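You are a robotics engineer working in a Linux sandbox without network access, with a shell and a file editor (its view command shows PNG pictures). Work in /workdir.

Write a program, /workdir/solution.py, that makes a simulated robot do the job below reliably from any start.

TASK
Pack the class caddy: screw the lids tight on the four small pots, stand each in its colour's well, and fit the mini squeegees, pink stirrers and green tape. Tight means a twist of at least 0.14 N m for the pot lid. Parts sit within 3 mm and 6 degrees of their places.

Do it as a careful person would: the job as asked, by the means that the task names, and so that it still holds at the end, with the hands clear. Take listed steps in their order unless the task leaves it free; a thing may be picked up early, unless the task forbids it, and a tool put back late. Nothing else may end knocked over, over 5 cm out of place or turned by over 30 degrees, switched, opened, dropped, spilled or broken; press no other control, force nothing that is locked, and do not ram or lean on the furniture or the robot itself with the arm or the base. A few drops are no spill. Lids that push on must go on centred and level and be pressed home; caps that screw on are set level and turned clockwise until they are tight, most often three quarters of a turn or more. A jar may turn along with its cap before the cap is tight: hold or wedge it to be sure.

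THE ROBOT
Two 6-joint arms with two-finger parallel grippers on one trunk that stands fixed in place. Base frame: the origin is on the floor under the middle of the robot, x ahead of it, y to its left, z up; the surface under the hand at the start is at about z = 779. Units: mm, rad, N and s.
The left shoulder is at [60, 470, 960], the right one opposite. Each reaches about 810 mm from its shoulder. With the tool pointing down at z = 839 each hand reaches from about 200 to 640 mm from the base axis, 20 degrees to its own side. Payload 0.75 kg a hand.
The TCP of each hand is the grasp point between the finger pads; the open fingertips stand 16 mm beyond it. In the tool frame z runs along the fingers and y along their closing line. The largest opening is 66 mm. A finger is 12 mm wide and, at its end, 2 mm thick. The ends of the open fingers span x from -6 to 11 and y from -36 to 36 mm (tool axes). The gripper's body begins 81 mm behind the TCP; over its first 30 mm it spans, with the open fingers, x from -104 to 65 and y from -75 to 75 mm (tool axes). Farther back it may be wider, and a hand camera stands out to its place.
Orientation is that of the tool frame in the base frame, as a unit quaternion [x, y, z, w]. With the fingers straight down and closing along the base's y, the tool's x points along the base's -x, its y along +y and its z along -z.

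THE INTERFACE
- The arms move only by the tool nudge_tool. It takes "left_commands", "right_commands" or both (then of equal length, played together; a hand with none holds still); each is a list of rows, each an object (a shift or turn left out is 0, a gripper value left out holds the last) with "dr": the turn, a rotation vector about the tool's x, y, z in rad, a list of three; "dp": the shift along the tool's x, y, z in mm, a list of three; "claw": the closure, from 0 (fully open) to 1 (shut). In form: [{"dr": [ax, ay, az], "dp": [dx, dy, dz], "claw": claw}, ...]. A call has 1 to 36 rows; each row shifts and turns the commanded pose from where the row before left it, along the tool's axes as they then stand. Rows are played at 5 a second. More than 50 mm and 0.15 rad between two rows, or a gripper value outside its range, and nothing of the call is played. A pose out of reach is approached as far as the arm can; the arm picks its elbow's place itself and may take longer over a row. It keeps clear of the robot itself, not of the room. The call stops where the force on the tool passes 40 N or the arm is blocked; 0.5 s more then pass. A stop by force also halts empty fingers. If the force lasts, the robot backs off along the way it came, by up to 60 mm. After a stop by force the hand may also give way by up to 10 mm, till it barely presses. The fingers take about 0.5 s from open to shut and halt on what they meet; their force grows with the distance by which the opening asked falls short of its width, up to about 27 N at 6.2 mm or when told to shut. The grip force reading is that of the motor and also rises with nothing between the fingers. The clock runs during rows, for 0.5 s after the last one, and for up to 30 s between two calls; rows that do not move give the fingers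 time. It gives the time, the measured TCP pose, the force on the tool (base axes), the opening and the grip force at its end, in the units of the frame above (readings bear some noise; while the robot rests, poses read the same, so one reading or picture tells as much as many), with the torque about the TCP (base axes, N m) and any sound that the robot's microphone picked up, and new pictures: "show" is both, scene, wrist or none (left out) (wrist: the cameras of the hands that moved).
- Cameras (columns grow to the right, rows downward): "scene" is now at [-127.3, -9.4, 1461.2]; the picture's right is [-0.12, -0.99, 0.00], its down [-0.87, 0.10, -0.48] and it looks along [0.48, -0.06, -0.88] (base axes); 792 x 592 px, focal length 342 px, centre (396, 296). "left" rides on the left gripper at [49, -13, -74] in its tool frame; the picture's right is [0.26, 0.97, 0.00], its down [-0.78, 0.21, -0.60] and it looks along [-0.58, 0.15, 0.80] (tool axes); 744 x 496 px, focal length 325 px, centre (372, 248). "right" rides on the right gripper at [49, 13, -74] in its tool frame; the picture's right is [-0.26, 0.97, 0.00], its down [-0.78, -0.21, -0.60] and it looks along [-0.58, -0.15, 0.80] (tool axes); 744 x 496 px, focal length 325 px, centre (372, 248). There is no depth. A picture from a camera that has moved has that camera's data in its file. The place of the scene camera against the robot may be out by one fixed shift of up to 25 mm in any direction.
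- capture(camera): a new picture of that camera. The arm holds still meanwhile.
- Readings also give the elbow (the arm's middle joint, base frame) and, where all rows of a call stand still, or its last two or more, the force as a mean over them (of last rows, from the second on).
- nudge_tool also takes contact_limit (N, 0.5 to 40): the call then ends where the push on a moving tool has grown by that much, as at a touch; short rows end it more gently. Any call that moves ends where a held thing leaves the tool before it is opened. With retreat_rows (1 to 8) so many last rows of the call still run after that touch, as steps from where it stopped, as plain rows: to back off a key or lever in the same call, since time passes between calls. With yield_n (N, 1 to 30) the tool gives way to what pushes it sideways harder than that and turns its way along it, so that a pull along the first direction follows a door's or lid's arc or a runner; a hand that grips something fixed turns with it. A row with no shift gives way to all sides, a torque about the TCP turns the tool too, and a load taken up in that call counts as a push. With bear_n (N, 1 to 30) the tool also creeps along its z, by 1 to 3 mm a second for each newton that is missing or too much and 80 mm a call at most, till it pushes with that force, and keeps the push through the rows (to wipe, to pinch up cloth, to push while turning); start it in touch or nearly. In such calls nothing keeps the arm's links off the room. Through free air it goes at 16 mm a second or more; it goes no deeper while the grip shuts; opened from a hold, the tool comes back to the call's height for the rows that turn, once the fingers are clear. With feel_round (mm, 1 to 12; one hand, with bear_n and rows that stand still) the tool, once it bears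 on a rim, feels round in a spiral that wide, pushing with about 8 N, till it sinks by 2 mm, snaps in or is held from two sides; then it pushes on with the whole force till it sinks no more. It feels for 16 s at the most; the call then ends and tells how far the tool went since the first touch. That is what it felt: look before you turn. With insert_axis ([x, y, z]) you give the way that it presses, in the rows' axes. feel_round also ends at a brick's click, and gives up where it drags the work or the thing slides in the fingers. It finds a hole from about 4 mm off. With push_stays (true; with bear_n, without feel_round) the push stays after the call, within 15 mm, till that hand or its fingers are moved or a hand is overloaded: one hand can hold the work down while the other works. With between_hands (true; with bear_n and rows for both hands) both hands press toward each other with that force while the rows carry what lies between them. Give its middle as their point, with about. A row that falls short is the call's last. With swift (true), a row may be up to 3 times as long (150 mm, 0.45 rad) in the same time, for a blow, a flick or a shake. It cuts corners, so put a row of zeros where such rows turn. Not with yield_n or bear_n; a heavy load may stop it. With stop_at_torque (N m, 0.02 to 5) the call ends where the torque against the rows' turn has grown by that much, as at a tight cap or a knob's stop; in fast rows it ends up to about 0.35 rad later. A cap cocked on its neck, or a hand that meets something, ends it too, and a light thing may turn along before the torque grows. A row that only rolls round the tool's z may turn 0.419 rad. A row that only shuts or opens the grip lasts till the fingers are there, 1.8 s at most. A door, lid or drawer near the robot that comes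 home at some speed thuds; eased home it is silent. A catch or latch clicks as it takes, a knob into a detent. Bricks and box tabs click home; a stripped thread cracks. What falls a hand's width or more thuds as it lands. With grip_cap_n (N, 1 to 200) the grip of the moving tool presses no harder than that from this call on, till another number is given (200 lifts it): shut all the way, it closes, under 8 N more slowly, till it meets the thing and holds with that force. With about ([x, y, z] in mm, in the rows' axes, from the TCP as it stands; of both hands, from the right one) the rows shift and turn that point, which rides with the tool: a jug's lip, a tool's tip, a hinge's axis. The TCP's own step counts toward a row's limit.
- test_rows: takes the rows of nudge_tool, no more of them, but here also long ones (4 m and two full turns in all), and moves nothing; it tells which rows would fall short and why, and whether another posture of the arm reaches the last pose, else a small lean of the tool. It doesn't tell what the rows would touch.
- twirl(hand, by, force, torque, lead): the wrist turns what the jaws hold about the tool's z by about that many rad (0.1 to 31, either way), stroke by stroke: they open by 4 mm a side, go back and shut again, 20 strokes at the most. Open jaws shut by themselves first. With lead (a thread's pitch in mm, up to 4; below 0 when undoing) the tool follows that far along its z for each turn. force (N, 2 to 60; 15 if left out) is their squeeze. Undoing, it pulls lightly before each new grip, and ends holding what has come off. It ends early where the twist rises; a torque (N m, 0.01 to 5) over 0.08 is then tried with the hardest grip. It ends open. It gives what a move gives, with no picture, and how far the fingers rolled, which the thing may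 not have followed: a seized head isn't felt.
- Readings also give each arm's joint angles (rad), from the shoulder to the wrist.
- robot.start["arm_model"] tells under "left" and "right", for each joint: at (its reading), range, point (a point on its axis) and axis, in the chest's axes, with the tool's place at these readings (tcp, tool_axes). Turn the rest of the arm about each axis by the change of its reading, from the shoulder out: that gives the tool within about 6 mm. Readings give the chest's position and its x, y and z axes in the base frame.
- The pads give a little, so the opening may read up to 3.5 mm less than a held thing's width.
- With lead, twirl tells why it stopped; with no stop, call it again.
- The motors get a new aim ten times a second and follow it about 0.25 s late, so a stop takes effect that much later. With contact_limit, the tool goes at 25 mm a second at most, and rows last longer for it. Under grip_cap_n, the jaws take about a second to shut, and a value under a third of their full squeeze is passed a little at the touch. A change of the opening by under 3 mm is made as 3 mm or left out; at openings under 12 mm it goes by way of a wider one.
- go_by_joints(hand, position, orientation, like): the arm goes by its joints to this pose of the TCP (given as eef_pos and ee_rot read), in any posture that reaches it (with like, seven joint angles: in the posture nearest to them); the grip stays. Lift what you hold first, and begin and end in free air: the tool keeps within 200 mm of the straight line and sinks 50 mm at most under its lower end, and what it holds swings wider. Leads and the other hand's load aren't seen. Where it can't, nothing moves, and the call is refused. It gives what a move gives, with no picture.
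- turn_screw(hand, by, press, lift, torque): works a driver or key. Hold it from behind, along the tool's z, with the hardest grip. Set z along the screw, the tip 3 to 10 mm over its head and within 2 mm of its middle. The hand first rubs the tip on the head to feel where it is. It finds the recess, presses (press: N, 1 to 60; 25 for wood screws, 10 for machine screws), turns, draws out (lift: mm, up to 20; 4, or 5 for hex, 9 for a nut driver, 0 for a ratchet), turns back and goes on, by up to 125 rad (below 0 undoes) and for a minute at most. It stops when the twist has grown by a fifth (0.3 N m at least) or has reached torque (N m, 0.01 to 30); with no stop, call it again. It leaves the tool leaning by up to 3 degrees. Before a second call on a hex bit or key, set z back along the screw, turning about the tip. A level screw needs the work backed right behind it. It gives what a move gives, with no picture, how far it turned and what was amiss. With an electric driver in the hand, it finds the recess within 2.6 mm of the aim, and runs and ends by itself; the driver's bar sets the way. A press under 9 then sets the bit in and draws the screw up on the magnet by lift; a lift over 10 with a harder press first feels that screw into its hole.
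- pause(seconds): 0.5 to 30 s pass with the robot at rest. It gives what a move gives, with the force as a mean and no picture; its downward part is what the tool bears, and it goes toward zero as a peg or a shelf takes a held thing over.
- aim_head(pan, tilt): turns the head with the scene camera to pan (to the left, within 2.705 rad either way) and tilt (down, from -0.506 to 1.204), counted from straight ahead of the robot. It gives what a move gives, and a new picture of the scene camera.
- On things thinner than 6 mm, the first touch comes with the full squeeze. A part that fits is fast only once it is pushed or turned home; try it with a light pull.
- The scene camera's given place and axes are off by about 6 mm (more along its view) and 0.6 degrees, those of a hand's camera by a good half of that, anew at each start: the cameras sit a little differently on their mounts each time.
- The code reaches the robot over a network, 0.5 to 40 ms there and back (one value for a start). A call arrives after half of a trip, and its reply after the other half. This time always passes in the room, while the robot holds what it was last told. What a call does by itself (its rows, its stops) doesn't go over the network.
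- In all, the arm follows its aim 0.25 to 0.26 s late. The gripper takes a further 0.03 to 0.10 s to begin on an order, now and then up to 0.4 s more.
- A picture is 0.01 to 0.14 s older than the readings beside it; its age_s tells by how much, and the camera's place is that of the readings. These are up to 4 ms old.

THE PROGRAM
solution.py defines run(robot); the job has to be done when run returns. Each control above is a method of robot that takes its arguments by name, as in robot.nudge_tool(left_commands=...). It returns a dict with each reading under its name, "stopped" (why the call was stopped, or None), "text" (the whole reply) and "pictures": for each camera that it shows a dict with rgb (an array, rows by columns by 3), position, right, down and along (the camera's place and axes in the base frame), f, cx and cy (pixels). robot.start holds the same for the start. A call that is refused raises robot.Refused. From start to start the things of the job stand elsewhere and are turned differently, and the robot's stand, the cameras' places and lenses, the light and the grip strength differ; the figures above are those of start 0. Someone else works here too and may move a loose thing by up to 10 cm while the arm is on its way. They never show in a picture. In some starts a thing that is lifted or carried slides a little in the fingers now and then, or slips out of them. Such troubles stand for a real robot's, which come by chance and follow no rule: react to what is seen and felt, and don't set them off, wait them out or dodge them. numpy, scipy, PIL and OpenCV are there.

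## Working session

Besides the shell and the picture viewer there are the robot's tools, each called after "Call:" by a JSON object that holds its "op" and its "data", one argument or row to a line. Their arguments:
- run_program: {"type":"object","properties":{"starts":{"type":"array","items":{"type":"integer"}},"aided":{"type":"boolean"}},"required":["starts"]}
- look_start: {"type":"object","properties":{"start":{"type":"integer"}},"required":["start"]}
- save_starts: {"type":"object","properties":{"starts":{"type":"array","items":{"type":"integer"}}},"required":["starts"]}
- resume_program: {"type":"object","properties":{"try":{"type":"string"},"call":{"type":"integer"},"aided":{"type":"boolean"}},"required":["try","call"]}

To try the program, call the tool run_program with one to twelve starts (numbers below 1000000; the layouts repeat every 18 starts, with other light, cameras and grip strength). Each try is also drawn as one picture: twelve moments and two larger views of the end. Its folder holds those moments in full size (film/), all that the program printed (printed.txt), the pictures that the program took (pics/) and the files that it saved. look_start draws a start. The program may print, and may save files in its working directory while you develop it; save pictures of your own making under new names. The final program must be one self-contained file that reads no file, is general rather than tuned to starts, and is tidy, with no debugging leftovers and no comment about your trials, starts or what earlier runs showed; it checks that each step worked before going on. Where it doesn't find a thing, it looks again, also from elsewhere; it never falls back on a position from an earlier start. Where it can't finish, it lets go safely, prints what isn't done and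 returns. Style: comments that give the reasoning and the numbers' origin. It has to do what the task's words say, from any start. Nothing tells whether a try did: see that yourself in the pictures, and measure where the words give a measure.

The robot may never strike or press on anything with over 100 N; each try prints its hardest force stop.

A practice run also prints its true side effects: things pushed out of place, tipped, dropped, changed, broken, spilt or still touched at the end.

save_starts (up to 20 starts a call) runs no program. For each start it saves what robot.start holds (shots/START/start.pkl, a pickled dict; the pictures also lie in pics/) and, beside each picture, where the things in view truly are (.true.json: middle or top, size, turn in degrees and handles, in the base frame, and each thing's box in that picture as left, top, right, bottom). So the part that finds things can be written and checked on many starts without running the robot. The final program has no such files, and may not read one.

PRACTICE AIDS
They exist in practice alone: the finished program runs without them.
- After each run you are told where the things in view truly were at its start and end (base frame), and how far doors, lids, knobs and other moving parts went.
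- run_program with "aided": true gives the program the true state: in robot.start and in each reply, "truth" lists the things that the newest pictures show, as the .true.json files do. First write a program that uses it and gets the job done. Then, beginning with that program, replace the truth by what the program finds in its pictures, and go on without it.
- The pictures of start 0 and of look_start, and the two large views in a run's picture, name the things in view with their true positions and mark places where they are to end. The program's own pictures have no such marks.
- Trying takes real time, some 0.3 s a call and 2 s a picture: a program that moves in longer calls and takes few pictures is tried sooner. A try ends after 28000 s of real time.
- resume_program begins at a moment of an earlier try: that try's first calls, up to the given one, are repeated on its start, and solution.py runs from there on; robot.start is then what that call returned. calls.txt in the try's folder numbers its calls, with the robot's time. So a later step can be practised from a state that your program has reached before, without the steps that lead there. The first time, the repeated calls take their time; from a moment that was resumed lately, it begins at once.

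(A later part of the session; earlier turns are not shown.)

```bash
cd /workdir; cat dev/src/e_view.py dev/src/f_sight.py dev/src/i_close.py
```

```text
# ---------------------------------------------------------------------------------------------
# Pictures
# ---------------------------------------------------------------------------------------------

# A pixel's tone is three log ratios: blue to red, green to both of these, and its brightness to
# the table's. The table's wood also serves as the white balance. These are bounds on the tones.
WOOD, WOOD_BOUNDS = np.array([-0.5, 0, 0]), np.array([(-0.95, -0.12, 4.45), (-0.3, 0.1, 5.5)])
TONES = {"red": ((-9, -9, -9), (-0.6, -0.2, -0.25)), "yellow": ((-9, 0.13, -9), (-0.42, 9, 9)),
         "white": ((-0.32, -0.1, -0.2), (0.11, 0.1, 9)), "blue": ((0.04, -0.12, -0.7), (9, 0.14, 9)),
         "lid": ((-0.7, -0.14, -9), (0.35, 0.12, -0.38)), "tape": ((-0.55, 0.14, -9), (0.15, 9, 9)),
         "squeegee": ((0.1, 0.14, -9), (9, 9, 9)), "stirrer": ((-0.95, -9, -0.95), (0, -0.11, 9))}
WORK_AREA = np.array([450, 0, TABLE, 360])  # a disc of table within reach: its middle and radius


def finger_wedges(width):
    """Hulls of the two fingers in the tool frame, fitted to their silhouettes in the hand's camera."""
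    sections = [((-3, 10), (0, 2.5), 16.5), ((-11, 25), (6, 32), -49), ((-30, 12), (8, 32), -67)]  # spans in x and y, and z
    return [np.array([[x, side * (width / 2 + y), z] for xs, ys, z in sections for x in xs for y in ys]) for side in (-1, 1)]


class View:
    """A picture with the pose of its camera, and a mask of what is hidden in it."""

    def __init__(self, picture, camera):
        self.rgb = picture["rgb"]
        self.colour = cv2.GaussianBlur(self.rgb.astype(np.float32), (0, 0), 0.6)
        self.focal = picture["f"]
        self.centre = np.array([picture["cx"], picture["cy"]]) - 0.5  # pixels count from their middles
        self.hidden = np.zeros(self.rgb.shape[:2], np.uint8)
        self.camera = camera
        red, green, blue = np.moveaxis(np.log(self.colour + 12), -1, 0)  # 12 keeps grain out of the darks
        tone = np.dstack([blue - red, green - (red + blue) / 2, (red + green + blue) / 3])
        probes = np.mgrid[:tone.shape[1]:4, :tone.shape[0]:4].reshape(2, -1).T
        places, tones = self.at_height(probes, TABLE), tone[probes[:, 1], probes[:, 0]]
        is_wood = np.all((tones > WOOD_BOUNDS[0]) & (tones < WOOD_BOUNDS[1]), 1)
        is_wood &= length(places - WORK_AREA[:3]) < WORK_AREA[3]
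        cast = np.median(tones[is_wood] if is_wood.any() else WOOD_BOUNDS, 0) - WOOD
        unclipped = np.clip((255 - self.colour.max(-1, keepdims=True)) / 50, [0, 0, 1], 1)  # glare has no cast
        self.tone = tone - cast * unclipped
        self.likenesses = {}

    def likeness(self, name):
        """For each pixel, from 0 to 1, whether it has this colour."""
        if name not in self.likenesses:
            low, high = TONES[name]
            inside = np.minimum(self.tone - low, high - self.tone) / [0.12, 0.08, 0.3]
            self.likenesses[name] = np.clip(0.5 + inside.min(-1), 0, 1).astype(np.float32)
        return self.likenesses[name]

    def project(self, points, pose=np.eye(4)):
        seen = carry(inverse(self.camera) @ pose, points)
        return seen[..., :2] / np.maximum(seen[..., 2:], 1.0) * self.focal + self.centre

    def at_height(self, pixels, z):
        rays = np.insert((pixels - self.centre) / self.focal, 2, 1.0, -1) @ self.camera[:3, :3].T
        return origin(self.camera) + rays * (z - self.camera[Z, 3]) / np.minimum(rays[..., 2:], -1e-3)

    def hull(self, points, pose=np.eye(4)):
        return cv2.convexHull(np.clip(self.project(points, pose), -4000, 4000).round().astype(np.int32))

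    def hide(self, points, pose, margin=3):
        hull = self.hull(points, pose)
        cv2.fillConvexPoly(self.hidden, hull, 1)
        cv2.polylines(self.hidden, [hull], True, 1, 2 * margin)

    def without(self, things, margin=3):
        """The same view with these things hidden too."""
        view = copy.copy(self)
        view.hidden = self.hidden.copy()
        for thing in things:
            points = carry(thing.pose, thing.shape.points)
            view.hide(np.maximum(points, [-np.inf, -np.inf, thing.floor()]), np.eye(4), margin)
        return view

    def shows(self, pixels):
        rows, columns = self.hidden.shape
        inside = np.all((pixels > 3) & (pixels < [columns - 4, rows - 4]), -1)
        return inside & (sample(self.hidden, pixels, cv2.INTER_NEAREST) == 0)


def hand_view(arm):
    view = View(arm.robot.capture(camera=arm.side)["pictures"][arm.side], arm.camera(arm.q))
    for wedge in finger_wedges(arm.width):
        view.hide(wedge, arm.pose)
    return view


def sample(image, pixels, method=cv2.INTER_LINEAR):
    rows = pixels.astype(np.float32).reshape(-1, pixels.shape[-2], 2)
    values = [cv2.remap(image, batch, None, method, borderMode=cv2.BORDER_REPLICATE)
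              for batch in np.array_split(rows, len(rows) // 30000 + 1)]  # remap takes 32767 rows at most
    return np.concatenate(values).reshape(pixels.shape[:-1] + image.shape[2:])


def strongest_step(image, pixels, normals, span, contrast):
    """Search across an outline for the edge: where it is, to a part of a pixel, and how strong.
    contrast rates the colour steps (inside less outside) along each line of search."""
    offsets = np.arange(-span - 1, span + 1.01, 0.5)
    profile = sample(image, pixels[:, None] + offsets[:, None] * normals[:, None])
    score = contrast(profile[:, :-2] - profile[:, 2:])
    best, each = np.argmax(score[:, 1:-1], 1) + 1, np.arange(len(pixels))
    before, peak, after = score[each, best - 1], score[each, best], score[each, best + 1]
    offset = offsets[best + 1] + 0.25 * (before - after) / np.minimum(before - 2 * peak + after, -1e-6)
    is_peak = (peak >= before) & (peak >= after)
    return pixels + np.where(is_peak, offset, 0)[:, None] * normals, np.where(is_peak, peak, 0)


class Fit:
    """A model's pose, fitted to edges in a view. find_edges(pose, span) gives the model's points
    in view, the edges found for them, the normals there and the weights (0: no edge). spread says
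    how far the pose may differ from the guess, as a step in the guess's axes."""

    def __init__(self, view, guess, spread, find_edges, spans, start=None):
        pose = guess if start is None else start
        prior = np.diag(1 / np.square(spread))
        self.support, self.count, self.information = 0.0, 0, np.zeros((6, 6))
        nudges = np.array([step_pose(step) for step in 1e-4 * np.eye(6)])
        for span in spans:
            points, edges, normals, weights = find_edges(pose, span)
            if np.count_nonzero(weights) < 8:
                self.support, self.count = 0.0, 0
                break
            for _ in range(4):
                misfit = np.sum((view.project(points, pose) - edges) * normals, -1)
                slope = (np.sum((view.project(points, pose @ nudges) - edges) * normals, -1) - misfit).T / 1e-4
                # Cauchy weights shed edges that belong to something else.
                trust = weights / (1 + (misfit / (0.25 * span)) ** 2) / max(0.25 * span, 1.0) ** 2
                self.information = slope.T @ (trust[:, None] * slope)
                pull = slope.T @ (trust * misfit) + prior @ step_between(guess, pose)
                pose = pose @ step_pose(-np.linalg.solve(self.information + prior, pull))
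            self.count = np.count_nonzero((weights > 0) & (np.abs(misfit) < 1.0))
            self.support = self.count / len(points)
        self.pose = pose


# ---------------------------------------------------------------------------------------------
# Seeing the caddy
# ---------------------------------------------------------------------------------------------

# The way that red, green and blue change from the wood to each painted ring, and to a dark slot.
RING_STEPS = unit(np.array([[-0.15, -0.9, -0.3], [0.3, 0.55, 0.1], [0.3, 0.6, 1.1], [-0.3, 0.3, 1.1]]))
SLOT_STEP = unit(np.array([-1.0, -1.0, -0.8]))


def caddy_marks():
    """Points along the edges on the caddy's top, with outward normals and colour steps.
    The top's own outline is wood against wood, so it has no step (zero)."""
    marks = []
    for (x, y), step in zip(WELLS.values(), RING_STEPS):
        marks += [(RING_RADIUS * normal + [x, y, 0], normal, step) for normal in circle(1, 0)]
    oblongs = [(centre, SLOT_SIZE[kind], SLOT_STEP) for kind in SLOTS for centre in SLOTS[kind]]
    for centre, size, step in oblongs + [((0, 0), CADDY_SIZE, np.zeros(3))]:
        for along, side in itertools.product((X, Y), (-1, 1)):
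            normal, half = side * np.eye(3)[1 - along], size[along] / 2 - 1.2  # keep off the corners
            middle = np.r_[centre, 0] + normal * size[1 - along] / 2
            marks += [(middle + offset * np.eye(3)[along], normal, step)
                      for offset in np.linspace(-half, half, int(3 * np.sqrt(size[along]) if step.any() else size[along] / 8))]
    return [np.array(column) for column in zip(*marks)]


MARKS, MARK_NORMALS, MARK_STEPS = caddy_marks()
PAINTED = MARK_STEPS.any(1)


def best_caddy_pose(view, poses, use=PAINTED):
    """Of many poses, the one at which the rings and slots stand out most from the wood."""
    tone = cv2.GaussianBlur(np.log(view.colour + 12), (0, 0), 1.2)
    scores = []
    for batch in np.array_split(poses, len(poses) // 500 + 1):
        inner, outer = (view.project((MARKS + side * 2.2 * MARK_NORMALS)[use], batch) for side in (-1, 1))
        steps = np.sum((sample(tone, inner) - sample(tone, outer)) * MARK_STEPS[use], -1)
        scores.append(np.sum(np.clip(steps, -0.4, 0.4) * view.shows(inner), -1))
    return poses[np.argmax(np.concatenate(scores))]


def fit_caddy(view, guess, spread, start=None, spans=(8, 6, 4, 3, 2, 2), weights=np.ones(len(MARKS))):
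    def find_edges(pose, span):
        pixels = view.project(MARKS, pose)
        along = unit(view.project(MARKS + 0.1 * np.cross(MARK_NORMALS, [0, 0, 1]), pose) - pixels)
        normals = np.stack([along[:, 1], -along[:, 0]], 1)
        use = view.shows(pixels) & (weights > 0) & (PAINTED | (span <= 3))  # the outline is easily confused
        if not use.any():
            return MARKS[use], pixels[use], normals[use], weights[use]
        edges, strength = strongest_step(
            view.colour, pixels[use], normals[use], span,
            lambda steps: np.where(PAINTED[use, None], np.sum(steps * MARK_STEPS[use, None], -1), length(steps)))
        return MARKS[use], edges, normals[use], weights[use] * (strength > 6)  # 6 is above the grain

    return Fit(view, guess, np.array(spread, float), find_edges, spans, start)


# ---------------------------------------------------------------------------------------------
# Seeing the loose things
# ---------------------------------------------------------------------------------------------

def outline(view, thing, poses, count, floor):
    """For each part of a thing: points spread evenly along its outline in the view, their pixels,
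    the outward normals, and which of them show (those below floor are inside a holder)."""
    directions = circle(1, 0, count)[:, :2].T
    extents = [view.project(part, poses) @ directions for part in thing.shape.parts]
    for part, extent, tone in zip(thing.shape.parts, extents, thing.tones):
        corners = part[np.argmax(extent, -2)]
        sides = np.diff(view.project(np.concatenate([corners, corners[:, :1]], 1), poses), axis=1)
        ends = np.cumsum(length(sides), 1)
        along = ends[:, -1:] * (np.arange(count) + 0.5) / count
        side = np.arange(len(poses))[:, None], np.sum(ends[:, None] < along[..., None], -1)
        share = ((ends[side] - along) / np.maximum(length(sides)[side], 1e-9))[..., None]
        points = share * corners[side] + (1 - share) * np.roll(corners, -1, 1)[side]
        pixels = view.project(points, poses)
        shows = view.shows(pixels) & (carry(poses, points)[..., Z] > floor)
        for other in extents:
            if other is not extent and tone != "lid":  # a lid stands out against its pot too
                shows &= np.any(pixels @ directions > other.max(1)[:, None], -1)
        yield points, pixels, unit(sides[side])[..., ::-1] * [1, -1], shows


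FOUND, TRACE = 0.26, 0.12  # matches: a thing in plain sight gives about 0.5, bare table about 0


def match(view, thing, poses, floor=0.0):
    """How well a thing would fit at each pose, up to 1: its colour just inside its outline and
    not just outside. The worst half of the outline counts again, as the corner of something large
    fits on one half only."""
    halves = np.array([np.roll(np.arange(24) < 12, first) for first in range(24)], float)
    scores = [np.zeros(0)]
    for batch in (poses[first:first + 1000] for first in range(0, len(poses), 1000)):
        offset = np.maximum(2 * view.focal / length(origin(batch) - origin(view.camera)), 1.6)[:, None, None]
        parts = []
        for tone, (_, pixels, normals, shows) in zip(thing.tones, outline(view, thing, batch, 24, floor)):
            inner, outer = (sample(view.likeness(tone), pixels + k * offset * normals) for k in (-1, 1.3))
            by_half = (((inner - outer) * shows) @ halves + 0.3) / (shows @ halves + 1)  # unseen: a weak fit
            parts.append((by_half.mean(1) + by_half.min(1)) / 2)
        scores.append(np.mean(parts, 0))
    return np.concatenate(scores)


def worth_matching(view, thing, poses):
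    """A quick test for many poses: is the thing's colour there at all?"""
    top = thing.shape.parts[-1]
    probes = 0.7 * top[::len(top) // 8] + 0.3 * top.mean(0)
    return sample(view.likeness(thing.tones[-1]), view.project(probes, poses)).mean(1) > 0.3


def fit_thing(view, thing, guess, spread, start=None, floor=0.0, spans=(9, 6, 4, 3, 2, 2)):
    # The colour's own step says precisely where an edge is, and the likeness that it is the right one.
    images = [np.dstack([view.colour, cv2.GaussianBlur(view.likeness(tone), (0, 0), 1.5)]) for tone in thing.tones]

    def contrast(steps):
        return length(steps[..., :3]) * np.sqrt(np.clip(4 * steps[..., 3], 0, 1))

    def find_edges(pose, span):
        found = []
        for image, part in zip(images, outline(view, thing, pose[None], 96, floor)):
            points, pixels, normals, shows = (column[0] for column in part)
            edges, strength = strongest_step(image, pixels, normals, span, contrast)
            found.append([column[shows] for column in (points, edges, normals, 1.0 * (strength > 3))])
        return [np.concatenate(column) for column in zip(*found)]

    return Fit(view, guess, np.array(spread, float), find_edges, spans, start)


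TABLE_GRID = grid((180, 760), (-560, 560), 4)  # all of the table that the arms can reach


def find_caddy(view):
    """The caddy anywhere on the table: likely places of its yellow ring, then any turn about those."""
    places = TABLE_GRID @ shift(z=CADDY_TOP)
    ring, beyond = (sample(view.likeness("yellow"), view.project(circle(radius, 0, 16), places)).mean(1)
                    for radius in (RING_RADIUS - 3, RING_RADIUS + 6))
    poses = combine(places[np.argsort(beyond - ring)[:60]], spins(180)) @ inverse(shift(*WELLS["yellow"]))
    return best_caddy_pose(view, poses)


# ---------------------------------------------------------------------------------------------
# Close looks
# ---------------------------------------------------------------------------------------------

# How far a thing may be from where it is expected, as a step in its own axes.
SPREAD_UPRIGHT = [10, 10, 0.7, 0.005, 0.005, 0.01]
SPREAD_IN_HOLDER = [10, 10, 0.7, 0.06, 0.02, 0.06]
SPREAD_LYING = [10, 0.7, 10, 0.01, 0.3, 0.01]
SPREAD_PROPPED = [10, 10, 10, 0.3, 0.3, 0.3]
GOOD_FIT = 0.4  # the share of an outline that must lie on edges; labels and glare take the rest


def best_fit(view, thing, tries, spread, floor=0.0):
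    """Fit a thing, beginning at the three best of many poses that lie apart, since a shadow of
    about its colour may mislead one of them. None if it is not there."""
    tries, fits = tries[worth_matching(view, thing, tries)] if len(tries) > 1000 else tries, []
    tries = tries[np.argsort(-match(view, thing, tries, floor))]
    while len(tries) and len(fits) < 3:
        fits.append(fit_thing(view, thing, tries[0], spread, floor=floor))
        tries = tries[apart(tries, tries[0]) > 4]
    good = [fit for fit in fits if fit.support > GOOD_FIT and match(view, thing, fit.pose[None], floor)[0] > TRACE]
    return max(good, key=lambda fit: fit.support, default=None)


def propped_poses(view, thing):
    """Poses for a thing that may be propped up anyhow, on the table or on up to a pot's height of
    other things: rounds of random tries, each finer than the last and spread about its best."""
    random, shape = np.random.default_rng(0), thing.shape

    def steps(count, size, angle):
        poses = shift(*random.normal(0, size, (3, count)))
        poses[:, :3, :3] = Rotation.from_rotvec(random.normal(0, angle, (count, 3))).as_matrix()
        return poses

    poses = thing.pose @ shape.middle @ steps(40000, 15, 2) @ inverse(shape.middle)
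    # A round thing's outline is the same upside down.
    poses = poses[worth_matching(view, thing, poses) & (tilt_of(poses) < (1.7 if shape.is_round else 2.3))]
    for size in 5, 3, 1.5:
        poses = poses[np.abs(shape.foot(poses) - TABLE - 22) < 26]
        poses = combine(poses[np.argsort(-match(view, thing, poses))[:30]], steps(60, size, size / 25))
    return poses


def sight(world, view, thing):
    """Find a standing thing in a close view, to a part of a mm, and tell how it stands."""
    shape, pose, eye = thing.shape, thing.pose, origin(view.camera)
    view = view.without(other for other in world.standing(but=[thing])
                        if length(origin(other.pose) - eye) < length(origin(pose) - eye))
    nearby, fits = grid((-24, 24), (-24, 24), 3), []

    def consider(tries, spread, floor=0.0, doubt=0.0):
        if fit := best_fit(view, thing.clearest(), tries, spread, floor):
            fits.append((fit.support - doubt, fit.pose))

    if thing.slot is not None or thing.seat is not None:
        consider(combine(nearby, pose @ turn(Z, np.array([-0.15, 0, 0.15]))), SPREAD_IN_HOLDER, thing.floor())
    else:
        there = nearby @ flat(pose @ shape.middle, 0)
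        there = world.on_top(there) if thing.tumbled else there
        if shape.is_round:
            # Seen from nearly above, a pot's glossy side mirrors the table, and its foot is lost.
            for floor in [0.0] + [TABLE + 5] * (thing.kind == "pot"):
                consider(there @ shape.upright, SPREAD_UPRIGHT, floor)
        # Partly hidden, a lying part looks the same end for end, so the way it was thought to point is favoured.
        headings = turn(Z, np.arctan2(pose[Y, Z], pose[X, Z])) @ spins(24)
        for reverse, half in enumerate(np.split(headings, 2)):
            consider(combine(there, half @ shape.lying), SPREAD_LYING, doubt=0.1 * (reverse or shape.is_round))
        # A fit that is free in all six ways finds more edges, right or wrong, so it has to do well.
        if thing.tumbled and not any(support > 0.7 for support, _ in fits):
            consider(propped_poses(view, thing), SPREAD_PROPPED, doubt=0.15)
    if thing.tumbled: say('  tumbled',thing.name,[(round(s,2),origin(p).round(),round(tilt_of(p),2)) for s,p in fits])
    support, found = max(fits, key=lambda fit: fit[0], default=(0, None))
    if support < GOOD_FIT:
        thing.false_leads.append(pose)
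        thing.lose(pose)
        raise Setback(f"the {thing.name} is not where it was seen")
    if thing.slot is not None:  # the block and the other parts in it go along
        world.set_block(shift(*origin(found - world.block @ thing.slot)[:2]) @ world.block)
    thing.pose = found
    if thing.seat is not None and not shape.is_round:
        # Its lean shows poorly, but the shift of its head well, and it pivots 5 mm down in its slot.
        seat, lever = world.caddy @ thing.seat, thing.seat[Z, 3] + 5
        x, y, z = origin(inverse(seat) @ found)
        thing.pose = seat @ step_pose([x, y, z, -y / lever, x / lever, 0])
    return found


def nearness(seat):
    """Weights for the caddy's marks. Those near a seat count most, so that what is wrong with the
    arm's calibration is the same for the seat and for the thing above it."""
    return PAINTED * (0.2 + 1 / (1 + np.square(length(MARKS[:, :2] - origin(seat)[:2]) / 25)))


def sight_caddy(view, world, seat):
    """Place the caddy as this view has it; False if it is not there."""
    view = view.without(world.standing())
    starts, showing = [world.caddy], PAINTED & view.shows(view.project(MARKS, world.caddy))
    if showing.any():
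        starts.append(best_caddy_pose(view, world.caddy @ grid((-8, 8), (-8, 8), 1), showing))
    fit = max((fit_caddy(view, world.caddy, [4, 4, 0.8, 0.004, 0.004, 0.02], start, (5, 4, 3, 2, 2), nearness(seat))
               for start in starts), key=lambda each: each.count)
    if fit.support < GOOD_FIT or fit.count < 10:
        say('  caddy fit',fit.support,fit.count)
        return False
    world.set_caddy(fit.pose)
    return True
```

```bash
cd /workdir; cat dev/mk.sh dev/final.sh; sh dev/mk.sh; cat dev/src/m_lids.py dev/src/k_hands.py
```

```text
cd /workdir; cat dev/src/*.py dev/wrap.py "$@" > solution.py; python3 -c "import solution"
cd /workdir
cat dev/src/*.py | grep -vE '^\s*(if [a-z_.]+: )?say\(|^\s*self\.t(=|\+=|\.append)' > solution.py
python3 -c "import solution"
grep -nE 'say\(|self\.t\b|traceback' solution.py
wc -l solution.py
awk 'length>130{print FILENAME": "FNR": "length}' solution.py


# ---------------------------------------------------------------------------------------------
# Screwing the lids on
# ---------------------------------------------------------------------------------------------

LID_SET, LID_SEATED = 37.0, 33.0  # height of the lid's middle: set on the neck, and screwed down
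LID_GRIP = 11.0  # from the TCP to the middle of a lid, when the fingertips just stay off the pot
STROKE = (-2.85, 2.85)  # of the wrist's roll; rising is clockwise, seen from above
PRESS = 7.0  # N, keeps the lid in its thread
TWIST = 0.28  # N m; twice what the task asks, as the reading of it is rough
FIRM_TWIST = 0.19  # still safely tight, if it is read several times running


def bearing(arm, poses):
    return np.arctan2(*(origin(poses) - arm.shoulder).T[[Y, X]])


def wound_back(arm, places, grasp):
    """The tool, straight down and with its wrist rolled back, that holds a round thing at a place."""
    grasp = shift(*origin(grasp)) @ UPRIGHT
    places = shift(*origin(places).T) @ turn(Z, bearing(arm, places) + np.pi / 2)
    roll = np.nan_to_num(arm.solve(places @ inverse(grasp))[..., ROLL])
    return places @ turn(Z, roll - STROKE[0]) @ inverse(grasp)


def is_level(grasp):
    return abs(lean_of(grasp)) < 0.1


def slack_of(depth):
    """How much deeper a lid should be gripped, if that matters. Held by its top edge it slips,
    and fingers that reach past it would twist the pot too."""
    return depth - LID_GRIP if abs(depth - LID_GRIP) > 3 else 0.0


def level_grip_by(twister):
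    return lambda arm, grasp: 0.0 if arm is twister and is_level(grasp) else np.inf


def over(pot, height):
    return pot.pose @ shift(z=height - pot.shape.grip_height)


class Lidder:
    """One hand sets the lid and runs it down. On the table the pot begins to turn along before
    the lid is tight, so it is then lifted by the lid and the other hand holds it for the rest."""

    def __init__(self, hands):
        self.hands, self.world = hands, hands.world

    def twisting_cost(self, arm, pot, places):
        """The cost of turning a lid all the way round, with the fingers straight down."""
        tools = shift(*origin(places)[:, :2].T, TABLE + LID_SEATED + LID_GRIP) @ turn(Z, bearing(arm, places)) @ DOWN
        costs = strain(arm, np.stack([tools, shift(z=LOOK_BACK) @ tools]))
        boxes = self.world.obstacles(but=[pot])
        for i in np.flatnonzero(costs < np.inf):
            costs[i] += crowding(arm, (tools[i] @ spins(16))[:, None], 56, boxes)[0]
        return costs

    def prepare(self, pot):
        """See that the pot stands where an arm can twist its lid, and give that arm."""
        world, hands = self.world, self.hands
        for _ in range(3):
            costs = [self.twisting_cost(arm, pot, pot.pose[None])[0] for arm in world.arms]
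            if min(costs) < RELAY_COST / 2 and tilt_of(pot.pose) < 0.3:
                return world.arms[np.argmin(costs)]
            hands.hold_nothing_but(pot)
            places, tolls = free_places(world, pot)
            tolls += apart(places, pot.pose) / 100
            tolls += np.min([self.twisting_cost(arm, pot, places) for arm in world.arms], 0)
            leg = hands.bring(pot, places[np.argmin(tolls)], TABLE, any_grip)
            hands.put_down(leg.arm, leg.pose)
        raise Setback(f"there is no room to turn a lid on the {pot.name}")

    def set_lid(self, arm, pot):
        """A lid that comes down within about 1.5 mm of the middle takes hold on the neck. Farther
        off it sits cocked and 2 to 5 mm higher, and gets another peck."""
        world, hands = self.world, self.hands

        def tool_at(height):
            # A hand that bears down skids outward, so it is aimed 1 mm toward its shoulder.
            inward = shift(*unit(arm.shoulder[:2] - origin(pot.pose)[:2]))
            return inward @ wound_back(arm, over(pot, height), lid.grasp)

        def hanging(tools):
            return tools @ lid.grasp @ shift(z=pot.shape.grip_height - LID_SET)

        lid = hands.easiest(world.lids, over(pot, LID_SET), TABLE, level_grip_by(arm))
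        pecked = touched = False
        for _ in range(12):
            if not pecked:
                hands.bring(lid, over(pot, LID_SET), TABLE, level_grip_by(arm))
            # From straight above the lid would hide the pot, so the hand stands back from it.
            aboves = shift(z=np.arange(0, 80, 10)) @ tool_at(LID_SET + 18)
            asides = aboves @ shift(x=-42)
            free = np.minimum(gaps(asides, world.balls(arm), world.obstacles()).min(-1), world.room(pot, hanging(asides)))
            above, aside = aboves[np.argmax(free > 8)], asides[np.argmax(free > 8)]
            if pecked:
                arm.slide(above)
                arm.slide(aside)
            else:
                world.travel(arm, arm.solve(aside))
            view, planned = hand_view(arm), pot.pose
            hands.sight_load(view, arm)
            # The height is known to 2 mm at best. The proof that the lid has taken is that the pot comes along.
            hangs, *stands = match(view, pot, np.concatenate([[hanging(arm.pose)], grid((-8, 8), (-8, 8), 2) @ planned]))
            if touched: say('  hangs?',hangs.round(2),max(stands).round(2))
            if touched and max(stands) < max(hangs, FOUND + 0.05):
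                arm.slide(above)
                arm.slide(tool_at(LID_SET - 1))
                return lid
            sight(world, view, pot)
            if apart(planned, pot.pose) > 15 or tilt_of(pot.pose) > 0.3:
                raise Setback(f"the {pot.name} has been moved")
            pecked, touched = is_level(lid.grasp), False
            if pecked:
                world.travel(arm, arm.solve(tool_at(LID_SET + 16)))
                arm.slide(tool_at(LID_SET + 9))
                arm.slide(tool_at(LID_SET - 3))
                say('  set',origin(inverse(over(pot,LID_SET))@arm.pose@lid.grasp),'grasp',origin(lid.grasp),'%.2f'%lean_of(lid.grasp))
                height = (arm.pose @ lid.grasp - over(pot, LID_SET))[Z, 3]
                touched = height > -1
                if touched and height < 2.5:
                    return lid
        raise Setback(f"the lid would not go onto the {pot.name}")

    @staticmethod
    def roll(arm, angle, press=0.0):
        """Roll the wrist alone, while the other joints keep their place and press along the tool."""
        torques = arm.jacobian(arm.q)[Z] * press / 1000
        aim = arm.q + arm.lead(arm.q, np.tanh(2 * torques)) + torques / STIFFNESS
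        arm.send([aim, np.r_[aim[:ROLL], angle]])

    def wind_back(self, arm):
        """Let go of the lid, roll back for another stroke and grip it again. The arm may creep by
        several mm as its wrist rolls, so it is the lid's height that is kept in mind."""
        pot = arm.load
        arm.relax()
        height = (arm.pose @ pot.grasp)[Z, 3]
        arm.grip(56)
        self.roll(arm, STROKE[0])
        if slack := slack_of(arm.pose[Z, 3] - height):
            arm.slide(arm.pose @ shift(z=slack))
        pot.grasp = shift(z=arm.pose[Z, 3] - height - pot.grasp[Z, 3]) @ pot.grasp
        arm.grip(0)
        self.hands.check_hold(arm)

    def run_down(self, arm, pot):
        """Two strokes make 1.8 turns, and a lid is seated after about 1.2. The pot may be lifted
        by it once it has gone half of the way down."""
        before = arm.pose @ pot.grasp
        for stroke in range(4):
            self.roll(arm, STROKE[1], PRESS)
            sunk = (before - arm.pose @ pot.grasp)[Z, 3]
            say('  sank %.1f'%sunk,'depth %.1f'%pot.grasp[Z,3])
            self.wind_back(arm)
            if stroke > 0 and sunk > (LID_SET - LID_SEATED) / 2:
                break

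    def meeting(self, arm, pot):
        """The nearest and lowest place where the other hand can grip the pot from the side:
        the pot's place, and that hand's pose as seen from there."""
        world, holder = self.world, self.world.other(arm)
        heights = TABLE + SHUT_POT.grip_height + np.arange(70, 200, 20)
        places = combine(grid((250, 600), (-250, 250), 50), shift(z=heights))
        places = places[world.over_table(carry(places, circle(25, 0, 8)))]  # in case it slips
        twists = wound_back(arm, places, pot.grasp)
        costs = strain(arm, twists[None] @ turn(Z, -STROKE[0]))
        costs += apart(places, arm.pose) / 150 + (origin(places)[:, Z] - TABLE) / 40
        # The holder's fingers lie level, its camera below, its pads well under the lid's fingertips.
        headings = turn(Z, bearing(holder, places)[:, None] + np.linspace(-1.2, 1.2, 9))
        holds = shift(z=9 - SHUT_POT.grip_height) @ headings @ turn(Y, np.pi / 2) @ shift(z=-4)
        ways = places[:, None] @ holds @ shift(z=np.array([0, -35, -70]))[:, None, None]
        costs = costs[:, None] + strain(holder, ways)
        for place, heading in zip(*np.unravel_index(np.argsort(costs, None), costs.shape)):
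            if costs[place, heading] == np.inf:
                break
            way, twister = ways[:, place, heading], world.arm_boxes(arm, arm.solve(twists[place]))
            if (gaps(way, hand_balls(OPEN), world.obstacles()).min() > 15 and gaps(way, BODY_BALLS, twister).min() > 15
                    and gaps(twists[place] @ spins(8), world.balls(arm), world.obstacles()).min() > 15
                    and world.free_way(holder, holder.solve(way[-1]), world.obstacles() + twister) is not None):
                return places[place], holds[place, heading]
        raise Setback("the hands have no room to meet")

    def twist_by(self, arm, angle):
        """Roll on, and give the wrist's torque: the mean of its reading and of what its lag says."""
        if arm.q[ROLL] + angle > STROKE[1]:
            self.wind_back(arm)
        self.roll(arm, arm.q[ROLL] + angle)
        reading = -np.dot(arm.reply[arm.side + "_ft_torque"], arm.pose[:3, Z])
        return (reading + (arm.aim_q[ROLL] - arm.q[ROLL]) * STIFFNESS[ROLL]) / 2

    def twist_tight(self, arm, pot, friction):
        if slack_of(pot.grasp[Z, 3]):
            self.wind_back(arm)
        twists = [0.1]  # about what the table has held against
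        # A weak grip may slip a little short of TWIST, and the lid would then walk out of the fingers.
        while twists[-1] < TWIST and min(twists[-4:]) < FIRM_TWIST:
            if len(twists) > 80:
                raise Setback(f"the lid of the {pot.name} does not get tight")
            # At the thread's end the twist rises by 3 N m for each rad, so only a loose lid gets long steps.
            twists.append(self.twist_by(arm, 0.3 if twists[-1] < 0.07 else 0.12) - friction)
        say('  twists',np.array(twists[1:]),'friction %.2f'%friction)
        arm.relax()

    def tighten(self, arm, pot):
        world, holder = self.world, self.world.other(arm)
        place, hold = self.meeting(arm, pot)
        arm.slide(shift(z=15) @ arm.pose)
        world.travel(arm, arm.solve(wound_back(arm, place, pot.grasp)))
        self.hands.sight_load(hand_view(arm), arm)
        arm.slide(wound_back(arm, place, pot.grasp))
        friction = np.mean([self.twist_by(arm, 0.1) for _ in range(3)])  # the wrist's own, as it turns freely
        hold = shift(*origin(arm.pose @ pot.grasp)) @ hold
        holder.grip(OPEN)
        world.travel(holder, holder.solve(hold @ shift(z=-70)))
        holder.slide(hold @ shift(z=-35))
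        holder.settle(hold, 1.8)
        holder.grip(0)
        if not holder.holds(OPEN_POT):
            if holder.width < 5 and arm.holds(LID):  # there is nothing under the lid
                arm.load = world.take_lid_off(pot)
                arm.load.pose, arm.load.grasp = over(pot, LID_SET), pot.grasp
                pot.lose(pot.pose)
            raise Setback(f"the {holder.side} hand missed the {pot.name}")
        self.twist_tight(arm, pot, friction)
        pot.tight = True
        holder.grip(OPEN)
        holder.slide(holder.pose @ shift(z=-70))
        world.park(holder)

    def shut(self, pot):
        world, hands = self.world, self.hands
        if pot.pose is None:
            raise Setback(f"the {pot.name} is not in sight")
        arm = self.prepare(pot)
        if pot.shape is OPEN_POT:
            lid = self.set_lid(arm, pot)
            world.put_lid_on(pot, lid)
            arm.load, pot.grasp = pot, lid.grasp
            self.run_down(arm, pot)
        else:
            hands.bring(pot, pot.pose, TABLE, level_grip_by(arm))
        self.tighten(arm, pot)
        hands.put_down(arm, Leg(world, pot, world.caddy @ pot.seats[0], CADDY_TOP, any_grip, rest=True).pose)


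# ---------------------------------------------------------------------------------------------
# Handling things
# ---------------------------------------------------------------------------------------------

SPREAD_HELD = [0.4, 0.7, 2.5, 0.1, 0.012, 0.012]  # the pads leave a thing three ways to slide


class Hands:
    def __init__(self, world):
        self.world = world

    def check_hold(self, arm):
        if not arm.holds(arm.load.shape):
            raise Setback(f"the {arm.load.name} is not in the {arm.side} hand")

    def sight_load(self, view, arm, floor=0.0):
        """Measure how the thing sits in the fingers, since it may have slid."""
        thing, seen = arm.load, arm.load.clearest()
        self.check_hold(arm)
        guess = arm.pose @ thing.grasp
        # A long thing's sides fit at any lean, and only its foot tells, so several leans are tried.
        fit = max((fit_thing(view, seen, guess, SPREAD_HELD, guess @ turn(X, lean), floor)
                   for lean in (0, -0.08, 0.08, -0.16, 0.16)), key=lambda each: each.count)
        if fit.support < 0.75:
            slides = turn(Y, np.pi / 2) @ grid((-12, 12), (-12, 12), 2) @ turn(Y, -np.pi / 2)
            tries = guess @ combine(slides, turn(X, np.linspace(-0.6, 0.6, 25)))
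            slid = best_fit(view, seen, tries, SPREAD_HELD, floor)
            fit = slid if slid and slid.support > (0.75 if fit.support > GOOD_FIT else GOOD_FIT) else fit
        if fit.support > GOOD_FIT:
            if seen is not thing:  # the rest of it is now known well enough to find its edges
                fit = fit_thing(view, thing, fit.pose, SPREAD_HELD, floor=floor, spans=(3, 2, 2))
            thing.grasp = inverse(arm.pose) @ fit.pose
        view.hide(thing.shape.points, arm.pose @ thing.grasp)

    def seize(self, arm, thing, tool):
        """Grip a thing. False if it stands otherwise than the plan has it."""
        world, planned = self.world, thing.pose
        world.park(world.other(arm))
        arm.grip(opening_for(thing))
        world.travel(arm, arm.solve(tool @ shift(z=-LOOK_BACK)))
        view = hand_view(arm)
        if thing.seat is not None:
            sight_caddy(view, world, thing.seat)
        sight(world, view, thing)
        change = step_between(planned, thing.pose)
        if length(change[:3]) > 8 or length(change[3:]) > 0.15:
            return False
        tool = thing.pose @ inverse(planned) @ tool
        tool = clear_of(tool, max(TABLE, thing.shape.foot(thing.pose)) - 0.01)
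        if np.ptp(carry(thing.pose, thing.shape.points)[:, Z]) < 5:  # so flat that the tips must touch down
            tool = shift(z=-TIP_GAP - 1) @ tool
        if not reached(arm.solve(comings_and_goings(tool))).all():
            return False
        arm.slide(tool @ shift(z=-18))
        arm.settle(tool, 1.5)
        if step_between(arm.pose, tool)[Z] > 3.5:
            raise Setback(f"the fingers met something on their way to the {thing.name}")
        arm.grip(thing.shape.width - 5 if thing is world.tape else 0)  # the tape's card core may give
        if not arm.holds(thing.shape):
            raise Setback(f"the {arm.side} hand missed the {thing.name}")
        grasp = inverse(arm.pose) @ thing.pose  # which the pads have then squared up
        thing.grasp = shift(grasp[X, 3], 0, grasp[Z, 3]) @ turn(Y, lean_of(grasp)) @ UPRIGHT
        arm.load, thing.slot, thing.seat = thing, None, None
        thing.false_leads, thing.tumbled = [], False
        return True

    def pick(self, arm, thing, tool):
        if self.seize(arm, thing, tool):
            arm.slide(shift(z=LIFT if self.world.in_holder(thing, thing.pose) else 15) @ arm.pose)
            self.check_hold(arm)

    def let_go(self, arm):
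        thing = arm.load
        arm.relax()
        thing.pose = arm.pose @ thing.grasp
        arm.grip(thing.shape.width + RELEASE)
        arm.load = thing.grasp = None
        arm.slide(arm.pose @ shift(z=-LOOK_BACK))

    def put_down(self, arm, pose, slant=0.0):
        thing, world = arm.load, self.world
        held = thing.shape.slanted(pose, slant)
        above = shift(z=20) @ held @ inverse(thing.grasp)
        world.travel(arm, arm.solve(above))
        if (arm.pose - above)[Z, 3] > 10:
            raise Setback(f"something is in the way of the {thing.name}")
        self.sight_load(hand_view(arm), arm)
        tool = clear_of(held @ inverse(thing.grasp), TABLE)
        arm.slide(shift(z=5) @ tool)
        arm.settle(shift(z=-1) @ tool, (4, 4, 2))
        self.let_go(arm)
        thing.pose = shift(*(origin(thing.pose) - origin(pose))[:2]) @ pose

    def set_aside(self, arm):
        """Put what a hand holds down at a free place near the table's middle. Where the hand
        would touch down first, the thing is let go at a slant, from which it tips flat."""
        world, thing = self.world, arm.load
        places, tolls = free_places(world, thing)
        places = places[:, None] @ thing.shape.alike
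        tolls = tolls[:, None] + apart(places, shift(*WORK_AREA[:3])) / 30
        slants = np.array([0, 0.3, -0.3, 0.6, -0.6])
        costs = np.array([grip_costs(arm, clear_of(thing.shape.slanted(places, slant) @ inverse(thing.grasp), TABLE),
                                     opening_for(thing), world.obstacles(), TABLE, tolls + 60 * abs(slant)) for slant in slants])
        if costs.min() == np.inf:
            raise Setback(f"there is no room to put the {thing.name} down")
        slant, *place = np.unravel_index(costs.argmin(), costs.shape)
        self.put_down(arm, places[tuple(place)], slants[slant])

    def hold_nothing_but(self, thing):
        for arm in self.world.arms:
            if arm.load not in (None, thing):
                self.set_aside(arm)

    def back_off(self, arm):
        """After a setback, get a hand clear of what it was working on."""
        arm.play([{}])  # for a fresh reading of the fingers
        thing = arm.load
        if thing is not None and arm.holds(thing.shape):
            with suppress(Setback):  # a hand that is far out in free air has no room to, and no need
                arm.slide(shift(z=LIFT) @ arm.pose)
        # What is still in a slot would jam there and drag the holder along, so it is let go.
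        if thing is not None and (not arm.holds(thing.shape) or self.world.in_holder(thing, arm.pose @ thing.grasp)):
            thing.lose(arm.pose)
            arm.load = None
        if arm.load is None and not is_parked(arm):
            arm.relax()
            arm.grip(arm.width + RELEASE)
            with suppress(Setback):
                arm.slide(arm.pose @ shift(z=-LOOK_BACK))
        arm.agree_on_aim()

    def easiest(self, things, goal, level, preference):
        """Of things that are alike, the one that is easiest to take to the goal."""
        costs, trouble = {}, Setback(f"no {things[0].name} is in sight")
        for thing in things:
            if thing.grasp is not None:
                return thing
            if thing.pose is not None:
                try:
                    costs[thing] = Leg(self.world, thing, goal, level, preference).cost
                except Setback as setback:  # hemmed in for now
                    trouble = setback
        if not costs:
            raise trouble
        return min(costs, key=costs.get)

    def bring(self, thing, goal, level, preference):
        """Get a thing into a hand that can take it to the goal. Gives the last leg of its way."""
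        self.hold_nothing_but(thing)
        for _ in range(12):
            try:
                leg = Leg(self.world, thing, goal, level, preference)
            except Setback:  # it may have swung too far in the fingers
                self.hold_nothing_but(None)
                raise
            if thing.grasp is None:
                self.pick(leg.arm, thing, leg.pick)
            elif leg.is_last:
                return leg
            else:
                self.put_down(leg.arm, leg.pose)
        raise Setback(f"the {thing.name} would not sit right in a hand")
```

Call:
{"op": "run_program", "data": {
  "starts": [307,303,309,306],
  "aided": true
}}

```text
start 307: the program ran to its end; ended at 868 s after 613 calls; force stops 0; side effects: none; picture: runs/053_start307/film.png
truly, at the start (base frame, mm): class caddy middle [465.0, -65.0, 800.0], turned -90.0 degrees; red paste pot middle [334.0, 108.0, 797.0], turned -61.0 degrees; yellow paste pot middle [480.0, 191.0, 797.0], turned -166.0 degrees; white paste pot middle [347.0, 184.0, 797.0], turned 91.0 degrees; blue paste pot middle [461.0, 118.0, 797.0], turned -71.0 degrees; mini squeegee middle [383.0, -259.0, 810.0], turned -94.0 degrees; paddle stirrer middle [379.0, -316.0, 826.0], turned -94.0 degrees; mini squeegee middle [433.0, -263.0, 810.0], turned -94.0 degrees; paddle stirrer middle [428.0, -320.0, 826.0], turned -94.0 degrees; green tape roll middle [547.0, -300.0, 787.0], turned 97.0 degrees; pot lid middle [315.0, 6.0, 785.0], turned 123.0 degrees; pot lid middle [331.0, -161.0, 785.0], turned -115.0 degrees; pot lid middle [305.0, -301.0, 785.0], turned 82.0 degrees; pot lid middle [449.0, -395.0, 785.0], turned -136.0 degrees; drying block middle [406.0, -285.0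, 793.0], turned -94.0 degrees
truly, at the end (base frame, mm): class caddy middle [466.0, -66.0, 800.0], turned -90.0 degrees; red paste pot middle [438.0, 25.0, 804.0], turned 166.0 degrees; yellow paste pot middle [438.0, -35.0, 804.0], turned -63.0 degrees; white paste pot middle [438.0, -96.0, 804.0], turned -38.0 degrees; blue paste pot middle [438.0, -155.0, 804.0], turned 116.0 degrees; mini squeegee middle [502.0, 29.0, 812.0], turned -90.0 degrees; paddle stirrer middle [503.0, -134.0, 828.0], turned -89.0 degrees; mini squeegee middle [503.0, -21.0, 812.0], turned 90.0 degrees; paddle stirrer middle [503.0, -169.0, 828.0], turned -91.0 degrees; green tape roll middle [504.0, -82.0, 808.0], turned 22.0 degrees; pot lid middle [438.0, 25.0, 819.0], turned 27.0 degrees; pot lid middle [438.0, -35.0, 819.0], turned 60.0 degrees; pot lid middle [438.0, -155.0, 819.0], turned 154.0 degrees; pot lid middle [438.0, -96.0, 819.0], turned -24.0 degrees; drying block middle [405.0, -286.0, 793.0], turned -94.0 degrees
setbacks 2 not done 0

start 303: the program ran to its end; ended at 929 s after 631 calls; force stops 0; side effects: none; picture: runs/053_start303/film.png
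truly, at the start (base frame, mm): class caddy middle [526.0, -11.0, 800.0], turned -91.0 degrees; red paste pot middle [454.0, 163.0, 797.0], turned -20.0 degrees; yellow paste pot middle [474.0, 242.0, 797.0], turned 145.0 degrees; white paste pot middle [365.0, 197.0, 797.0], turned -124.0 degrees; blue paste pot middle [580.0, 168.0, 797.0], turned -72.0 degrees; mini squeegee middle [470.0, -199.0, 810.0], turned -94.0 degrees; paddle stirrer middle [466.0, -256.0, 826.0], turned -94.0 degrees; mini squeegee middle [520.0, -203.0, 810.0], turned -94.0 degrees; paddle stirrer middle [516.0, -260.0, 826.0], turned -94.0 degrees; green tape roll middle [379.0, -246.0, 786.0], turned 89.0 degrees; pot lid middle [354.0, 8.0, 785.0], turned 11.0 degrees; pot lid middle [380.0, -169.0, 785.0], turned 17.0 degrees; pot lid middle [362.0, -84.0, 785.0], turned -102.0 degrees; pot lid middle [427.0, -336.0, 785.0], turned -143.0 degrees; drying block middle [493.0, -225.0, 793.0], turned -94.0 degrees
truly, at the end (base frame, mm): class caddy middle [526.0, -10.0, 800.0], turned -91.0 degrees; red paste pot middle [501.0, 79.0, 804.0], turned 88.0 degrees; yellow paste pot middle [499.0, 20.0, 804.0], turned -7.0 degrees; white paste pot middle [499.0, -40.0, 804.0], turned 135.0 degrees; blue paste pot middle [497.0, -100.0, 804.0], turned -18.0 degrees; mini squeegee middle [567.0, 83.0, 812.0], turned -91.0 degrees; paddle stirrer middle [562.0, -114.0, 828.0], turned -92.0 degrees; mini squeegee middle [565.0, 34.0, 812.0], turned -91.0 degrees; paddle stirrer middle [563.0, -80.0, 828.0], turned -92.0 degrees; green tape roll middle [564.0, -27.0, 808.0], turned -167.0 degrees; pot lid middle [501.0, 79.0, 819.0], turned -86.0 degrees; pot lid middle [497.0, -100.0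, 819.0], turned -66.0 degrees; pot lid middle [499.0, 20.0, 819.0], turned -79.0 degrees; pot lid middle [499.0, -40.0, 819.0], turned -16.0 degrees; drying block middle [493.0, -226.0, 793.0], turned -94.0 degrees
setbacks 0 not done 0

start 309: the program ran to its end; ended at 945 s after 674 calls; force stops 0; side effects: none; picture: runs/053_start309/film.png
truly, at the start (base frame, mm): class caddy middle [516.0, -109.0, 800.0], turned -92.0 degrees; red paste pot middle [375.0, 94.0, 797.0], turned 67.0 degrees; yellow paste pot middle [576.0, 150.0, 797.0], turned -179.0 degrees; white paste pot middle [456.0, 140.0, 797.0], turned -111.0 degrees; blue paste pot middle [574.0, 75.0, 797.0], turned -58.0 degrees; mini squeegee middle [490.0, -292.0, 810.0], turned -83.0 degrees; paddle stirrer middle [497.0, -349.0, 826.0], turned -83.0 degrees; mini squeegee middle [540.0, -286.0, 810.0], turned -83.0 degrees; paddle stirrer middle [547.0, -343.0, 826.0], turned -83.0 degrees; green tape roll middle [387.0, -446.0, 786.0], turned -124.0 degrees; pot lid middle [371.0, -26.0, 785.0], turned 10.0 degrees; pot lid middle [383.0, -99.0, 785.0], turned 10.0 degrees; pot lid middle [372.0, -173.0, 785.0], turned -22.0 degrees; pot lid middle [369.0, -287.0, 785.0], turned -110.0 degrees; drying block middle [518.0, -313.0, 793.0], turned -83.0 degrees
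truly, at the end (base frame, mm): class caddy middle [517.0, -108.0, 800.0], turned -92.0 degrees; red paste pot middle [492.0, -18.0, 804.0], turned 168.0 degrees; yellow paste pot middle [491.0, -78.0, 804.0], turned -62.0 degrees; white paste pot middle [489.0, -137.0, 804.0], turned 60.0 degrees; blue paste pot middle [487.0, -197.0, 804.0], turned -13.0 degrees; mini squeegee middle [558.0, -14.0, 812.0], turned -90.0 degrees; paddle stirrer middle [554.0, -177.0, 828.0], turned -92.0 degrees; mini squeegee middle [555.0, -65.0, 812.0], turned -92.0 degrees; paddle stirrer middle [552.0, -212.0, 828.0], turned 87.0 degrees; green tape roll middle [555.0, -125.0, 808.0], turned 115.0 degrees; pot lid middle [492.0, -18.0, 819.0], turned -102.0 degrees; pot lid middle [491.0, -78.0, 819.0], turned -132.0 degrees; pot lid middle [487.0, -197.0, 819.0], turned 135.0 degrees; pot lid middle [489.0, -137.0, 819.0], turned 123.0 degrees; drying block middle [517.0, -313.0, 793.0], turned -83.0 degrees
setbacks 2 not done 0

start 306: the program ran to its end; ended at 905 s after 657 calls; force stops 0; side effects: none; picture: runs/053_start306/film.png
truly, at the start (base frame, mm): class caddy middle [438.0, 44.0, 800.0], turned -97.0 degrees; red paste pot middle [280.0, 167.0, 797.0], turned 171.0 degrees; yellow paste pot middle [415.0, 285.0, 797.0], turned -96.0 degrees; white paste pot middle [312.0, 288.0, 797.0], turned -155.0 degrees; blue paste pot middle [489.0, 253.0, 797.0], turned -1.0 degrees; mini squeegee middle [400.0, -193.0, 810.0], turned -100.0 degrees; paddle stirrer middle [390.0, -249.0, 826.0], turned -100.0 degrees; mini squeegee middle [449.0, -202.0, 810.0], turned -100.0 degrees; paddle stirrer middle [439.0, -258.0, 826.0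], turned -100.0 degrees; green tape roll middle [266.0, -225.0, 786.0], turned -122.0 degrees; pot lid middle [281.0, 90.0, 785.0], turned -164.0 degrees; pot lid middle [219.0, -5.0, 785.0], turned -126.0 degrees; pot lid middle [235.0, 234.0, 785.0], turned 173.0 degrees; pot lid middle [279.0, -95.0, 785.0], turned -61.0 degrees; drying block middle [421.0, -221.0, 793.0], turned -100.0 degrees; backing sheet middle [672.0, 110.0, 779.0], its own corners [[522.0, 340.0, 779.0], [522.0, -120.0, 779.0], [822.0, -120.0, 779.0], [822.0, 340.0, 779.0]], 100% lying open
truly, at the end (base frame, mm): class caddy middle [439.0, 43.0, 800.0], turned -97.0 degrees; red paste pot middle [422.0, 136.0, 804.0], turned -107.0 degrees; yellow paste pot middle [416.0, 76.0, 804.0], turned 35.0 degrees; white paste pot middle [407.0, 16.0, 804.0], turned -93.0 degrees; blue paste pot middle [401.0, -43.0, 804.0], turned -78.0 degrees; mini squeegee middle [488.0, 133.0, 812.0], turned -97.0 degrees; paddle stirrer middle [465.0, -64.0, 828.0], turned 85.0 degrees; mini squeegee middle [482.0, 83.0, 812.0], turned 83.0 degrees; paddle stirrer middle [468.0, -29.0, 828.0], turned -100.0 degrees; green tape roll middle [475.0, 23.0, 808.0], turned 81.0 degrees; pot lid middle [416.0, 76.0, 819.0], turned 29.0 degrees; pot lid middle [422.0, 136.0, 819.0], turned -6.0 degrees; pot lid middle [407.0, 16.0, 819.0], turned -63.0 degrees; pot lid middle [401.0, -43.0, 819.0], turned -146.0 degrees; drying block middle [420.0, -222.0, 793.0], turned -101.0 degrees; screen transfer middle [703.0, -450.0, 789.0], its own corners [[556.0, -222.0, 789.0], [556.0, -679.0, 789.0], [850.0, -679.0, 789.0], [850.0, -222.0, 789.0]], 99% lying open
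setbacks 1 not done 0
```

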